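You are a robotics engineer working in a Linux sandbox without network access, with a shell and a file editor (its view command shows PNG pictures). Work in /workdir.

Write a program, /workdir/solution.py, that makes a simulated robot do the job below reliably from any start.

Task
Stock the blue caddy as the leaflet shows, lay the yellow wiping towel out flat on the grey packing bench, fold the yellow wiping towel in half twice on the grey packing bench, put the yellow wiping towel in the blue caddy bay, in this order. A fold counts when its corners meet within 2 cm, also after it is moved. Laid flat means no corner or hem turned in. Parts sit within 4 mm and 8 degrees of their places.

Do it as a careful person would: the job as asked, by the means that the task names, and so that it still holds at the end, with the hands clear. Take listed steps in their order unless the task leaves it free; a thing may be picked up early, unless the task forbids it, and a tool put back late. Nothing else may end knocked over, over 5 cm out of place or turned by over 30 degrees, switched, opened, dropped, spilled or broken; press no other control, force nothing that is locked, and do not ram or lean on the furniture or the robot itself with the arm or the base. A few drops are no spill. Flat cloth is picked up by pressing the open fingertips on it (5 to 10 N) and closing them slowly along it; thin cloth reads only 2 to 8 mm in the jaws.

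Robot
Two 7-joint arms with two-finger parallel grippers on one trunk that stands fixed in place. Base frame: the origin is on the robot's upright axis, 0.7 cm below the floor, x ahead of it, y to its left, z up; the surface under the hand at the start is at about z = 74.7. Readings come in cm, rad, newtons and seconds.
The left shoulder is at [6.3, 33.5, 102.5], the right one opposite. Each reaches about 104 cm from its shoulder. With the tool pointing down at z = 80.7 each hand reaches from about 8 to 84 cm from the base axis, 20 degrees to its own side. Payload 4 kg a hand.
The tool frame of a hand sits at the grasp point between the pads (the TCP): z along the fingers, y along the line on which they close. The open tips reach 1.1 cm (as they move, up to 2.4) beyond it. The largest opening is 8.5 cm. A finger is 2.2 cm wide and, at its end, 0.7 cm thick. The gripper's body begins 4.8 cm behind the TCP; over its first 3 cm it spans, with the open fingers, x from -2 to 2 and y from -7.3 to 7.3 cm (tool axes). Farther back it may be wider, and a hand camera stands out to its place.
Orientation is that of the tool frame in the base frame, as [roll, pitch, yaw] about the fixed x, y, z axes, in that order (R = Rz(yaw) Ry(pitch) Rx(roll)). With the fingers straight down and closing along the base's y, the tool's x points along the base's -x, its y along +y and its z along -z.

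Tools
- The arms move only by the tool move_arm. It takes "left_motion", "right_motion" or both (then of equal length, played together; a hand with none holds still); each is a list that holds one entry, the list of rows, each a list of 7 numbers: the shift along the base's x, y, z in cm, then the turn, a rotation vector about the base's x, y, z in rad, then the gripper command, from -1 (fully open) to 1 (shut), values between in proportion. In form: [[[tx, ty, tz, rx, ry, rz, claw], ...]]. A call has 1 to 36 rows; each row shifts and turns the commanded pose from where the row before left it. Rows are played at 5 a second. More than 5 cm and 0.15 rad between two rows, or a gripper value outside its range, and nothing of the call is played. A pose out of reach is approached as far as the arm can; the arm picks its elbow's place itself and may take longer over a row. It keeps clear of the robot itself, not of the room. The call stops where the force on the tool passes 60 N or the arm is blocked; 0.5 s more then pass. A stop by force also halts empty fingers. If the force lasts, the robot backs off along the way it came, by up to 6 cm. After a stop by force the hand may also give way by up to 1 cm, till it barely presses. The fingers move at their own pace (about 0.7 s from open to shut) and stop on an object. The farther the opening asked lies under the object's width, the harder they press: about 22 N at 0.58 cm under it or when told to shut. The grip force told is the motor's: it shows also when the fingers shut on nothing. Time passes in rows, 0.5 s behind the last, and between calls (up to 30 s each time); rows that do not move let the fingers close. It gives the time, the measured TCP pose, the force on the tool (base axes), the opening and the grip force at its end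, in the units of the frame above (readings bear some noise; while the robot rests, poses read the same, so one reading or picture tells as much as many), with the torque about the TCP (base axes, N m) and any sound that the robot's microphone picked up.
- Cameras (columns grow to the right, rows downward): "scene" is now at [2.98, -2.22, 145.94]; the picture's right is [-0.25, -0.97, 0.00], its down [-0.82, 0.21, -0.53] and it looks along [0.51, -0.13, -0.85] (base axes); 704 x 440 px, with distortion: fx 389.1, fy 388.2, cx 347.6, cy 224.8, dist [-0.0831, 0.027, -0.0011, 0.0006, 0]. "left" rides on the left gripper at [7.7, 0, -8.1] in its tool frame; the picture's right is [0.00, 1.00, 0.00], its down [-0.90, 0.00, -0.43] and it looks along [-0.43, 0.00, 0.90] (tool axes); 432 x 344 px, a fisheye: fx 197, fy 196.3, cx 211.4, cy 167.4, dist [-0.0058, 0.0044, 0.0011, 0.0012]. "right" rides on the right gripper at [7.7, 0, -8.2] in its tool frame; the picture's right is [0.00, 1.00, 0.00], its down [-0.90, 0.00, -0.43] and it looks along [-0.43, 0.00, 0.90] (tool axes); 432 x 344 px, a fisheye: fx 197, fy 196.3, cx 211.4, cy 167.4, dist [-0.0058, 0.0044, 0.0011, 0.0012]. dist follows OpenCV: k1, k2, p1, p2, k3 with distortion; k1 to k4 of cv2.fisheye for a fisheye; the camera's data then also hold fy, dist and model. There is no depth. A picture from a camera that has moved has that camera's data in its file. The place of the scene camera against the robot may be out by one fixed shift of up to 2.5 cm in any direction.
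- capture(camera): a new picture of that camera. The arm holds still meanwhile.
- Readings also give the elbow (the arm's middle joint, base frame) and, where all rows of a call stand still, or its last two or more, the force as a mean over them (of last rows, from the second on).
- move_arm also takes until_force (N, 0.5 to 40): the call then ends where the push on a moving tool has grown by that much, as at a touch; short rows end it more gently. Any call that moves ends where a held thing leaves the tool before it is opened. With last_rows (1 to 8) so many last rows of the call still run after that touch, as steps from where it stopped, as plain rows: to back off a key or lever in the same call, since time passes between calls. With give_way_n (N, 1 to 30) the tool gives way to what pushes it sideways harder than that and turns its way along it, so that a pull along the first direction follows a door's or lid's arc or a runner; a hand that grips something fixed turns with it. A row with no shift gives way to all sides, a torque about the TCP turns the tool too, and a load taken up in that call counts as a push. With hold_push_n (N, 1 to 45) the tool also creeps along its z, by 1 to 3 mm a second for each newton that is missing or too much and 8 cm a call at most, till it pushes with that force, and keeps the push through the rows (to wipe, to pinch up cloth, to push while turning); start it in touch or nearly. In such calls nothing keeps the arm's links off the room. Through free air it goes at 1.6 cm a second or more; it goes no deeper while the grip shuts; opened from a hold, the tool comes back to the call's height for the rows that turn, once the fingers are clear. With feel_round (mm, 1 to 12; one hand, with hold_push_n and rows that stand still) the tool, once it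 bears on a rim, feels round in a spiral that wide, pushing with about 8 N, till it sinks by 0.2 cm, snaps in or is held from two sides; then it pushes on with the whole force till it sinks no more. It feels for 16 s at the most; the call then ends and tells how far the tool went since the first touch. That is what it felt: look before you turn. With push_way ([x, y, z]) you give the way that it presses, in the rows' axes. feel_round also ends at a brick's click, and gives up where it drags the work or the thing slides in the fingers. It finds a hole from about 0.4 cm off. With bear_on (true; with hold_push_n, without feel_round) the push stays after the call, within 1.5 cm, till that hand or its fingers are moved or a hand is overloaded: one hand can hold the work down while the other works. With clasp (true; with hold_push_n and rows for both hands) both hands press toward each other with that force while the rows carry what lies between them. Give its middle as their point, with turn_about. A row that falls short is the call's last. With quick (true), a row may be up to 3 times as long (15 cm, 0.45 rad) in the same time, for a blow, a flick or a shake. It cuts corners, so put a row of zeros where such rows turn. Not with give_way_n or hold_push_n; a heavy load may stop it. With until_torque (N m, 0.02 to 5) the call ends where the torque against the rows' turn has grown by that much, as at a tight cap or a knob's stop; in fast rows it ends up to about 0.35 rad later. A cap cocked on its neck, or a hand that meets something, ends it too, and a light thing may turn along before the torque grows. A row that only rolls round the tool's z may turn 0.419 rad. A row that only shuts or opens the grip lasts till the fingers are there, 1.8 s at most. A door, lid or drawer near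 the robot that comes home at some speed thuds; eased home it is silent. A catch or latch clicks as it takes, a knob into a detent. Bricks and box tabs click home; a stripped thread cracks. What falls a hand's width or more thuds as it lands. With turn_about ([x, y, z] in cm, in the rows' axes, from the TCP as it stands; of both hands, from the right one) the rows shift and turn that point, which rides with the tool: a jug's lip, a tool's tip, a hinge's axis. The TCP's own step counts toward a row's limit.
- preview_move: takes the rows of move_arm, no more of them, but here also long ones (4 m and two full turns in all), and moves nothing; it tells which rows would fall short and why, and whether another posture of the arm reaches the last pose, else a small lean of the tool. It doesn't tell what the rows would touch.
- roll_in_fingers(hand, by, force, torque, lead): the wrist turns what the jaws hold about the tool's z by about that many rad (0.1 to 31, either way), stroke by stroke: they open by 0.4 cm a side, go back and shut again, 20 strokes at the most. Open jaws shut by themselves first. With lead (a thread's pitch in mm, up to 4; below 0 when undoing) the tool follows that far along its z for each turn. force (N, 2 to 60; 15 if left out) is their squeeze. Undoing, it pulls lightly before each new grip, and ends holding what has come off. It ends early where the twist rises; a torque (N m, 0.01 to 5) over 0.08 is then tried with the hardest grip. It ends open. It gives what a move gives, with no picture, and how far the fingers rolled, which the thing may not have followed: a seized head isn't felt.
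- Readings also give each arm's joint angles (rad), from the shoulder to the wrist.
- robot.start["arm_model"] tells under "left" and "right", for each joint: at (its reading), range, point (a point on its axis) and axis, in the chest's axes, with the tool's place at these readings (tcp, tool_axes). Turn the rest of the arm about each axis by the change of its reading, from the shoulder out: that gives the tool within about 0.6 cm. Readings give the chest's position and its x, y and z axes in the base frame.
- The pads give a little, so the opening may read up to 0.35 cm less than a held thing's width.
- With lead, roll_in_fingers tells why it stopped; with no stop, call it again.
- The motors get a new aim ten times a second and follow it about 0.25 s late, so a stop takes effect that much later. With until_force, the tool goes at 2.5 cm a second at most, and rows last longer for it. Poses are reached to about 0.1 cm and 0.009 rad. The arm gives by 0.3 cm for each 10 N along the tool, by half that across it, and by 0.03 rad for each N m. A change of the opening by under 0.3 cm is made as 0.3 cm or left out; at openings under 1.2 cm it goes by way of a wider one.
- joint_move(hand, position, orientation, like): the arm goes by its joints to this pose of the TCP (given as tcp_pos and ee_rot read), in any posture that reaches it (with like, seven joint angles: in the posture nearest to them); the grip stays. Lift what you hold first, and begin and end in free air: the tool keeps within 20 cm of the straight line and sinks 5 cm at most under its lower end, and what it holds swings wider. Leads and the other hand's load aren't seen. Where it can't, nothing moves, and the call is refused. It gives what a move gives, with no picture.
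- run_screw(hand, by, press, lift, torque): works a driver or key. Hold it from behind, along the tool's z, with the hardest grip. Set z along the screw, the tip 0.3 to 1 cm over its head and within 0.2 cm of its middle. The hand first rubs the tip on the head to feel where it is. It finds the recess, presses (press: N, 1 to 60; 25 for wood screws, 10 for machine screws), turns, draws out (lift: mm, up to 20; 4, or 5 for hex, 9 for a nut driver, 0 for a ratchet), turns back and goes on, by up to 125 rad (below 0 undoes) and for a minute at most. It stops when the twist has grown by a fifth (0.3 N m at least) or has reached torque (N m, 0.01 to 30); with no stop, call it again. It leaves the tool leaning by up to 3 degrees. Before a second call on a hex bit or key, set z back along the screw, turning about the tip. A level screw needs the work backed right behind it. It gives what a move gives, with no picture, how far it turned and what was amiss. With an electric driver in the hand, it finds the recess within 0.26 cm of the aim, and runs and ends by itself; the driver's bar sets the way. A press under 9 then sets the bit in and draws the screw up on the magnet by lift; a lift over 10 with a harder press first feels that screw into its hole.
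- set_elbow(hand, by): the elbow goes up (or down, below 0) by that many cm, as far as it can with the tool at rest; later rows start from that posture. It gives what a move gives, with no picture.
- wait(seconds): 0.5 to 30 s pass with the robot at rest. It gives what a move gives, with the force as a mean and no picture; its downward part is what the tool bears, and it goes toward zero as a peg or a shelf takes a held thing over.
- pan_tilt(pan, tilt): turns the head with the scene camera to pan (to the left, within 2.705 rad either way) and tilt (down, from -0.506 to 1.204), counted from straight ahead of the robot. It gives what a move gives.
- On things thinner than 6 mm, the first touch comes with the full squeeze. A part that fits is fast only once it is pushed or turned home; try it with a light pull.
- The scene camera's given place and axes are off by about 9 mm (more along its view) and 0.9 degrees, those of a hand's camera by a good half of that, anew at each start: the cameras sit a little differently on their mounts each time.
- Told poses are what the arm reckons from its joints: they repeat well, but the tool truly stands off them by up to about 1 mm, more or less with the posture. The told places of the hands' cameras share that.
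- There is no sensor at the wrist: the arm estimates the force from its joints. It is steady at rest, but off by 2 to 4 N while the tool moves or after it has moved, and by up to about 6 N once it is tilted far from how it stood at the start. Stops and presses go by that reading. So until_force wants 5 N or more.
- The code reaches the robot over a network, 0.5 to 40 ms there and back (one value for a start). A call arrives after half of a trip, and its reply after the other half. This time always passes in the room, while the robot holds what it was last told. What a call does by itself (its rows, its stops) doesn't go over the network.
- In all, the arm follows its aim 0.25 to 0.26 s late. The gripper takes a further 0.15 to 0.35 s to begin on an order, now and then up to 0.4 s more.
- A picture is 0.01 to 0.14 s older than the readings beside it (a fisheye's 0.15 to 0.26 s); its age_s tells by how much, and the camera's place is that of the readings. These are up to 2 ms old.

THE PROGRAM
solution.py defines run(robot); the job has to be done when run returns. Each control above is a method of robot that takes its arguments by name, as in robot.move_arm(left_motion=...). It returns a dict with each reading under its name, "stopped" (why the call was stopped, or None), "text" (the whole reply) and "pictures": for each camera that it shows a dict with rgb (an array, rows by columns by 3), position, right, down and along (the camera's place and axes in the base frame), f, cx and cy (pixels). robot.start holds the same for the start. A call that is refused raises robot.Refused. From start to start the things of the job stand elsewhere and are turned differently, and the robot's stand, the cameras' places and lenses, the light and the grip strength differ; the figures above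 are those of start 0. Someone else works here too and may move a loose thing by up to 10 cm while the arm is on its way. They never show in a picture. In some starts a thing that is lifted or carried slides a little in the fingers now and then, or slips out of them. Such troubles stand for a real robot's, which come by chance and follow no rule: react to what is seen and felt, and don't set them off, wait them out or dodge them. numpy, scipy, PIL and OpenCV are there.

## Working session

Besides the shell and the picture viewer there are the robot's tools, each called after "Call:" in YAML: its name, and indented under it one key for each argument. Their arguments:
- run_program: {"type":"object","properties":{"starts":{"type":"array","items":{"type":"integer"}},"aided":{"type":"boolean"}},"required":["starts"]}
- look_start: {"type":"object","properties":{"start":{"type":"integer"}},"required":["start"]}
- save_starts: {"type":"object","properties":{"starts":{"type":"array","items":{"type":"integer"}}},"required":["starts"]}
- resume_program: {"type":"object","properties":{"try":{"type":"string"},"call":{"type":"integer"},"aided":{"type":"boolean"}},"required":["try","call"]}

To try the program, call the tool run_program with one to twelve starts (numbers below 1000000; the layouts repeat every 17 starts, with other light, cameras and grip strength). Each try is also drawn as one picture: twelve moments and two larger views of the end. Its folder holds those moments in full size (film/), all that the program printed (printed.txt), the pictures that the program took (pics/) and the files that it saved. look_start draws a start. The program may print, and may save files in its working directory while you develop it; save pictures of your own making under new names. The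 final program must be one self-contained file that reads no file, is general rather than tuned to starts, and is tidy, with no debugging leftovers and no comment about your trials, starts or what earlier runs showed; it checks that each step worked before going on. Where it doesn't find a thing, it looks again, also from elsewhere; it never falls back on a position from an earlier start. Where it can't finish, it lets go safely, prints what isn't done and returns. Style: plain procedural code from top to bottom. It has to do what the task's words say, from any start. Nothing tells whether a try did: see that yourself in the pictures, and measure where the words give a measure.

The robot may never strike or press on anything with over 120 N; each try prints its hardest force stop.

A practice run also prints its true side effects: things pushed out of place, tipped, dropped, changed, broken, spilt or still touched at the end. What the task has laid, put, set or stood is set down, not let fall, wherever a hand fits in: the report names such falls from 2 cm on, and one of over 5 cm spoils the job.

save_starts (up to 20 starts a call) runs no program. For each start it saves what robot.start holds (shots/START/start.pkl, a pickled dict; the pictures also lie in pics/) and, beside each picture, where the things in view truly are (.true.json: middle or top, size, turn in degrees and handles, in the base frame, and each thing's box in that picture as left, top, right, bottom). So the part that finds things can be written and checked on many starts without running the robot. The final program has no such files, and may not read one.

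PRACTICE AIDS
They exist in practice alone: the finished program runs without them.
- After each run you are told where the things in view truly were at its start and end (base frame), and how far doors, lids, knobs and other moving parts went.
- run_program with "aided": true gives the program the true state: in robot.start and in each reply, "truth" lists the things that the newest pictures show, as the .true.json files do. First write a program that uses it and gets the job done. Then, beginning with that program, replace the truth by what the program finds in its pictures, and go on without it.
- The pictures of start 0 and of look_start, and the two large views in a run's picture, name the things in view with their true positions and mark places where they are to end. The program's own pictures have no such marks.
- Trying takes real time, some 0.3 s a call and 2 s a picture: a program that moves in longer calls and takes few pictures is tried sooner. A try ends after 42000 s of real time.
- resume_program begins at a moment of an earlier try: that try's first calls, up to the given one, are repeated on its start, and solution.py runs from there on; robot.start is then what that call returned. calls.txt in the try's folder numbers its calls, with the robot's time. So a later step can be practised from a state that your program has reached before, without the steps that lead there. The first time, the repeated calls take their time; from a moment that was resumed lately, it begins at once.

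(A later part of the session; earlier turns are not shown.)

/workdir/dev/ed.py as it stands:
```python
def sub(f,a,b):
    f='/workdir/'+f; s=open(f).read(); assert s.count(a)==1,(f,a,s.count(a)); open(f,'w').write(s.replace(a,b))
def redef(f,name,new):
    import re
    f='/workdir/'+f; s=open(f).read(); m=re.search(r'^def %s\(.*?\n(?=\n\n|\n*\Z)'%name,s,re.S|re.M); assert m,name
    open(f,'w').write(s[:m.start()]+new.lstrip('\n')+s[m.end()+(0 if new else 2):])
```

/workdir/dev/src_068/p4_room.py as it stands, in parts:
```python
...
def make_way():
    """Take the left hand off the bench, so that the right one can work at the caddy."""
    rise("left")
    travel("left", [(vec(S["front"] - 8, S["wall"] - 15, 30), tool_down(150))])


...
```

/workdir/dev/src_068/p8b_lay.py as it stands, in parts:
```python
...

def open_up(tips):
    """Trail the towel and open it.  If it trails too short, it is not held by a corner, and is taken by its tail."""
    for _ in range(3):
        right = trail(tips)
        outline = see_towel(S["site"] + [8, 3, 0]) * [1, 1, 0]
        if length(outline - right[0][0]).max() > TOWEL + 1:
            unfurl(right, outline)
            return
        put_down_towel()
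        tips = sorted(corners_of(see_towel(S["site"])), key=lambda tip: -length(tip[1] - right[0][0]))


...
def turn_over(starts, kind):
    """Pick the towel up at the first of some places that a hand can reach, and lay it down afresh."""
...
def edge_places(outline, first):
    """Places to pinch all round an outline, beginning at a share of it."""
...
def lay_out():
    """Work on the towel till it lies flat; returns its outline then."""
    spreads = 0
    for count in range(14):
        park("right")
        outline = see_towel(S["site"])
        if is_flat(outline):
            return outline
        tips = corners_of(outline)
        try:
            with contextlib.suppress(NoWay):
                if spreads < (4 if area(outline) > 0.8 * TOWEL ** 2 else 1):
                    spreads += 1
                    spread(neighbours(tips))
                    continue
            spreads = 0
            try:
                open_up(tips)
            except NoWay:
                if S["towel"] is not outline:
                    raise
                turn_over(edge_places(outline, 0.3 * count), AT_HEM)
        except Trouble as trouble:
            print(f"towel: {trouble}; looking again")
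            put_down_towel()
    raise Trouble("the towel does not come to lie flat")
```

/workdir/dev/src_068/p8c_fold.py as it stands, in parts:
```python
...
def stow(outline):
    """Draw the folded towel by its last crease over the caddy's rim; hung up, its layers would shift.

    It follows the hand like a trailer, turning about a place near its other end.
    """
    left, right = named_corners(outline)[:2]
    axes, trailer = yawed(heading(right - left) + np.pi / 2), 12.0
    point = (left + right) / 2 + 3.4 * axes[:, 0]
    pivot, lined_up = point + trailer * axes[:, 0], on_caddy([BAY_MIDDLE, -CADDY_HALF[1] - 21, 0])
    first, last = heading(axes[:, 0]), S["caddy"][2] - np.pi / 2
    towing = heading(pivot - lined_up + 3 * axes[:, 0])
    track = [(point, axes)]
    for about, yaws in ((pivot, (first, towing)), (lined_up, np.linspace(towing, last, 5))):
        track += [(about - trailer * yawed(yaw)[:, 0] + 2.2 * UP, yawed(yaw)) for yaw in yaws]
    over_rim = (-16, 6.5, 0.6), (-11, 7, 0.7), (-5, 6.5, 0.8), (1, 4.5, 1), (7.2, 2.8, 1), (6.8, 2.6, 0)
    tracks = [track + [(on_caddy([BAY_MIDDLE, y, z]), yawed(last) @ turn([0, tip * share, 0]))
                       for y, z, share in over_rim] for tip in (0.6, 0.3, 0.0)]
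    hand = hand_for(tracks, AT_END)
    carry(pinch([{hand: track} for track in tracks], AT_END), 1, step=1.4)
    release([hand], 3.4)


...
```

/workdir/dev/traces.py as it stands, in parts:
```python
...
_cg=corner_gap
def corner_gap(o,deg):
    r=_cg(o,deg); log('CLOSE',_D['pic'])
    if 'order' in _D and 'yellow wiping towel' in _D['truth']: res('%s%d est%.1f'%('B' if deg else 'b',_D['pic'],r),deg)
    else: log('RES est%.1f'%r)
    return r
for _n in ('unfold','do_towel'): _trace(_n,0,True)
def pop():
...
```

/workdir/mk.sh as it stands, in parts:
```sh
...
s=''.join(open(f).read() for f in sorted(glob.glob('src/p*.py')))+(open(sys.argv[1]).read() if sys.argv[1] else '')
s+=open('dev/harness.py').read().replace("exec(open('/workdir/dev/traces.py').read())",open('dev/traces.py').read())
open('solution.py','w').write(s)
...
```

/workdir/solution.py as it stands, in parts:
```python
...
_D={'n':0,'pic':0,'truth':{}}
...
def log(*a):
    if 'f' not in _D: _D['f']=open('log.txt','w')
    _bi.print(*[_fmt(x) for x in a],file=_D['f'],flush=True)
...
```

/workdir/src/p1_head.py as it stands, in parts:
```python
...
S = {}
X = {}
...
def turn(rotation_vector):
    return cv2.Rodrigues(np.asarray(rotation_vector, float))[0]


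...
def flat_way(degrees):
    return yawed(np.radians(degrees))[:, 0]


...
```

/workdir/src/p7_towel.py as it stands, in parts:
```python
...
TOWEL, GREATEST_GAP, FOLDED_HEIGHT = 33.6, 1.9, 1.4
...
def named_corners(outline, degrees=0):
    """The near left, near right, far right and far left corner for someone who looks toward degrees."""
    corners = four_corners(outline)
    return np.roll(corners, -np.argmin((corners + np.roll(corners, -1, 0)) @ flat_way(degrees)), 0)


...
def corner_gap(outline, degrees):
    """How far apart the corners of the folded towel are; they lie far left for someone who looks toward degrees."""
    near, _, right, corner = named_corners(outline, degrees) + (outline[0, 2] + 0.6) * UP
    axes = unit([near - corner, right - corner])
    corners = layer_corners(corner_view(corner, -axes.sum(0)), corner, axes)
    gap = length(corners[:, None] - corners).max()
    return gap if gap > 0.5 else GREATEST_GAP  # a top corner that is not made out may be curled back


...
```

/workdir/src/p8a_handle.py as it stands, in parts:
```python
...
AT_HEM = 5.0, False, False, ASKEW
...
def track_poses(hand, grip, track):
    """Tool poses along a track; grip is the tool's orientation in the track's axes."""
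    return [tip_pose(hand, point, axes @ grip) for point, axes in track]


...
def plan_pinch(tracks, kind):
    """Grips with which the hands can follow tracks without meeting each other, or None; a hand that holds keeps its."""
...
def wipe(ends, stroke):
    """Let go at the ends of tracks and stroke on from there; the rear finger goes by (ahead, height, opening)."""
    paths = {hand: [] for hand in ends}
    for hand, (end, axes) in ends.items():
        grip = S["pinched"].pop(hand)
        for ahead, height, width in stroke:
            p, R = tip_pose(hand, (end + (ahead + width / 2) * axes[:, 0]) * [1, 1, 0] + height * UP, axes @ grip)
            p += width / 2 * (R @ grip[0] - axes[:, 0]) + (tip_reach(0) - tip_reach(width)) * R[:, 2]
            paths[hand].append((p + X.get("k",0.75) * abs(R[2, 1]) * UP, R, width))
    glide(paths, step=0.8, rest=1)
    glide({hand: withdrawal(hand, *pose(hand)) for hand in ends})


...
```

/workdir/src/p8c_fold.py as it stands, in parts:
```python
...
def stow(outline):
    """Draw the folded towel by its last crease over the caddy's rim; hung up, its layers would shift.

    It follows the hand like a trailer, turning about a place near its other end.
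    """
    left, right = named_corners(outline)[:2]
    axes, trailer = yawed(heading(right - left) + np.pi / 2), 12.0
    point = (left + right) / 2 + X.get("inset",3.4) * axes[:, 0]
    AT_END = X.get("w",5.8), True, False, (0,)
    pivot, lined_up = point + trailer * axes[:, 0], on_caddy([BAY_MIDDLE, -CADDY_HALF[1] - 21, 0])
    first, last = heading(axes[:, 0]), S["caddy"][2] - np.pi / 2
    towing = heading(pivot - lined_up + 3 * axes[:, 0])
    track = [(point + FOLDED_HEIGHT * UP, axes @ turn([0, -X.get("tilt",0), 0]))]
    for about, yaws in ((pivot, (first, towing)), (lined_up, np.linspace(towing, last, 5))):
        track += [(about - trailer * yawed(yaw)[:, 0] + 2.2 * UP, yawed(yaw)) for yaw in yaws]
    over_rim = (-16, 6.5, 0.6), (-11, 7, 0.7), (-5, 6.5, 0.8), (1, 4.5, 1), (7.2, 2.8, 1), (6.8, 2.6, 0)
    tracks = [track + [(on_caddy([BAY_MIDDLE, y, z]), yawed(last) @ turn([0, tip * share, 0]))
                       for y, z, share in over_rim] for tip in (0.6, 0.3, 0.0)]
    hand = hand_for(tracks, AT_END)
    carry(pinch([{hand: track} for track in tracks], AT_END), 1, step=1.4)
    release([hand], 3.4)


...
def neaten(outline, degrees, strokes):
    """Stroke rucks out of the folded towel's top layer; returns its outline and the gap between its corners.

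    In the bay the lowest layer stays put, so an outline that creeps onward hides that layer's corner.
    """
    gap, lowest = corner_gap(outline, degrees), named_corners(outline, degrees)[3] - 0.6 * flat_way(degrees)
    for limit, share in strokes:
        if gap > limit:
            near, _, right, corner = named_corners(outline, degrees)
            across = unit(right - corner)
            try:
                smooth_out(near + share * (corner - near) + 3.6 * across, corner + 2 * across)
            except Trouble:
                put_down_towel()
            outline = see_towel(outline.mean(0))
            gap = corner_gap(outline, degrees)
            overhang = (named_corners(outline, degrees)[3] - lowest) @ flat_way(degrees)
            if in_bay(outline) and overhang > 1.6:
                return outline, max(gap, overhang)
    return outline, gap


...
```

```bash
cd /workdir && cat > /tmp/e.py <<'E'
exec(open('/workdir/dev/ed.py').read())
f='src/p8a_handle.py'
sub(f,'X.get("k",0.75) * abs','2.0 * abs')
sub(f,'''    """Let go at the ends of tracks and stroke on from there; the rear finger goes by (ahead, height, opening)."""
''','''    """Let go at the ends of tracks and stroke on from there; the rear finger goes by (ahead, height, opening).

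    A finger that points ahead goes higher, or it would plough into the cloth.
    """
''')
redef(f,'hand_for','''def uprightness(hand, tracks, kind):
    """The cosine of a hand's lean as it pinches to follow the first of some tracks that it can; 0 if there is none."""
    for track in tracks:
        grips = plan_pinch({hand: track}, kind)
        if grips:
            return -track_poses(hand, grips[hand], track)[0][1][2, 2]
    return 0.0


def hand_for(tracks, kind):
    """The hand to follow one of some tracks; if the left one would lean much, it makes way for the right one."""
    left = uprightness("left", tracks, kind)
    if left > 0.87:
        return "left"
    make_way()
    return "right" if uprightness("right", tracks, kind) > left + 0.05 else "left"
''')
f='src/p8c_fold.py'
sub(f,'''X.get("inset",3.4) * axes[:, 0]
    AT_END = X.get("w",5.8), True, False, (0,)
''','''3.4 * axes[:, 0]
''')
sub(f,'turn([0, -X.get("tilt",0), 0])','turn([0, -0.22, 0])')
sub(f,'''    It follows the hand like a trailer, turning about a place near its other end.
''','''    The jaws are tipped so that the outer finger gets at all layers.  The towel then follows the hand
    like a trailer, turning about a place near its other end.
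''')
sub(f,'''    gap, lowest = corner_gap(outline, degrees), named_corners(outline, degrees)[3] - 0.6 * flat_way(degrees)
    for limit, share in strokes:
        if gap > limit:''','''    (gap, lag), lowest = corner_gap(outline, degrees), named_corners(outline, degrees)[3] - 0.6 * flat_way(degrees)
    for limit, share in strokes:
        if gap > limit and lag > 0.7 * gap:''')
sub(f,'''            gap = corner_gap(outline, degrees)
''','''            gap, lag = corner_gap(outline, degrees)
''')
f='src/p7_towel.py'
sub(f,'''    """How far apart the corners of the folded towel are; they lie far left for someone who looks toward degrees."""
''','''    """How far apart the corners of the folded towel are, and how far the top one lags toward the last crease.

    They lie far left for someone who looks toward degrees.
    """
''')
sub(f,'''    return gap if gap > 0.5 else GREATEST_GAP  # a top corner that is not made out may be curled back
''','''    if gap < 0.5:  # a top corner that is not made out may be curled back
        return GREATEST_GAP, GREATEST_GAP
    return gap, np.max((corners[-1] - corners) @ axes[0])
''')
f='src/p8b_lay.py'
sub(f,'''    """Work on the towel till it lies flat; returns its outline then."""
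    spreads = 0
''','''    """Work on the towel till it lies flat; returns its outline then.  A tip that is missed twice is passed over."""
    spreads = misses = 0
''')
sub(f,'''                open_up(tips)
''','''                open_up(tips[misses // 2:])
''')
sub(f,'''                turn_over(edge_places(outline, 0.3 * count), AT_HEM)
        except Trouble as trouble:
''','''                turn_over(edge_places(outline, 0.3 * count), AT_HEM)
            misses = 0
        except Trouble as trouble:
            misses = 0 if isinstance(trouble, Slip) or S["towel"] is not outline else misses + 1
''')
sub('dev/traces.py',"    r=_cg(o,deg); log('CLOSE',_D['pic'])\n","    r,lag=_cg(o,deg); log('CLOSE',_D['pic'],'lag',lag)\n")
sub('dev/traces.py',"    else: log('RES est%.1f'%r)\n    return r\n","    else: log('RES est%.1f'%r)\n    return r,lag\n")
sub('src/p1_head.py','S = {}\nX = {}\n','S = {}\n')
E
python3 /tmp/e.py; awk 'length>120' src/*.py; grep -n "X\.get" src/*.py; ./mk.sh ""; python3 -m pyflakes solution.py 2>/dev/null | head; grep -n "def room_distance" -A22 src/p4_room.py; grep -B3 -A3 "fell short; looking" runs/069_start149/log.txt | grep -v " pic " | tail -8 | cut -c1-200; grep -B4 "towel: a hand fell short" runs/069_start47/log.txt | cut -c1-200
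```

```text
51:def room_distance(points, without=None):
52-    """Distance of points from everything known but the towel; large ones are cut off."""
53-    x, y, z = np.moveaxis(points, -1, 0)
54-    nearest = np.minimum.reduce([beyond(z, S["front"] - x), S["wall"] - y, beyond(S["back"] - x, z - LEAFLET_HEIGHT)]
55-                                + [length(points - middle) - radius for middle, radius in S["heaps"]])
56-    low = z < TALLEST + 7
57-    nearest[low] = np.minimum(nearest[low], loose_distance(points[low], without))
58-    return nearest
59-
60-
61-def unhidden(view, points, without=None, first=0.5):
62-    """Whether nothing known stands between the camera and each point."""
63-    rays = unit(camera_pose(view)[0] - points)
64-    return loose_distance(points[:, None] + rays[:, None] * np.arange(first, 20, 0.5)[:, None], without).min(1) > 0.1
65-
66-
67-def match_plan(views, middle, half, height, cell, yaws, plan):
68-    """Where a flat pattern lies within half of middle: (x, y, yaw) and a score up to 1.
69-
70-    plan(x, y) gives, for each colour, weights over the pattern's own axes.
71-    """
72-    steps = np.arange(-half - 22, half + 22.01, cell)
73-    ground = grid(middle[0] + steps, middle[1] + steps, [height])[:, :, 0]
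--
#396 move_ t940 l [ 12.93 -15.54 2.49] R(-3,37,-6) F [ -1 -12 4] w 4.97 q3 -0.30 ey -4.47 r [ 13.93 -42.74 2.36] R(-180,-8,-1) F [1 1 4] w 5.04 q3 -0.19 ey -53.03 
#397 move_ t943 l [ 10.75 -13.69 4.54] R(-2,37,-6) F [ 3 0 -1] w 5.04 q3 -0.29 ey -3.07 r [ 13.45 -42.84 5.66] R(-180,-8,-0) F [1 0 0] w 5.04 q3 -0.21 ey -53.57 
!! TROUBLE in spread a hand fell short
PRINT towel: a hand fell short; looking again
#398 move_ t945 l [ 10.79 -13.76 21.06] R(-2,37,-6) F [ 3 -2 -2] w 5.04 q3 -0.37 ey -2.96 
#399 joint t952 l [-6.56 9.94 30.14] R(-209,-11,-9) F [ 1 -1 2] w 5.04 q3 1.12 ey -5.83 
#400 move_ t953 r [ 13.41 -42.86 21.03] R(-180,-8,-0) F [ 0 -2 -2] w 5.04 q3 -0.26 ey -55.51 
#1134 move_ t2846 l [ 12.65 -16.44 2.96] R(-2,38,-5) F [ -6 -11 5] w 4.84 q3 -0.23 ey -6.19 r [ 13.66 -42.84 2.77] R(-180,-8,-0) F [0 3 3] w 5.08 q3 -0.14 ey -52.35 {hold_push_n:4.50}
#1135 move_ t2847 l [ 12.65 -16.44 2.96] R(-2,38,-5) F [ -7 -11 5] w 4.84 q3 -0.24 ey -6.14 r [ 13.66 -42.84 2.77] R(-180,-8,-0) F [1 4 4] w 5.08 q3 -0.14 ey -52.35 
#1136 move_ t2849 l [ 10.49 -14.56 5.06] R(-2,37,-6) F [-2 -1 -1] w 4.99 q3 -0.23 ey -4.72 r [ 13.23 -42.85 6.11] R(-180,-8,-0) F [-1 1 -1] w 5.08 q3 -0.15 ey -53.01 
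!! TROUBLE in spread a hand fell short
PRINT towel: a hand fell short; looking again
```

```bash
cd /workdir && cp -r src dev/src_072
```

```text
(no output)
```

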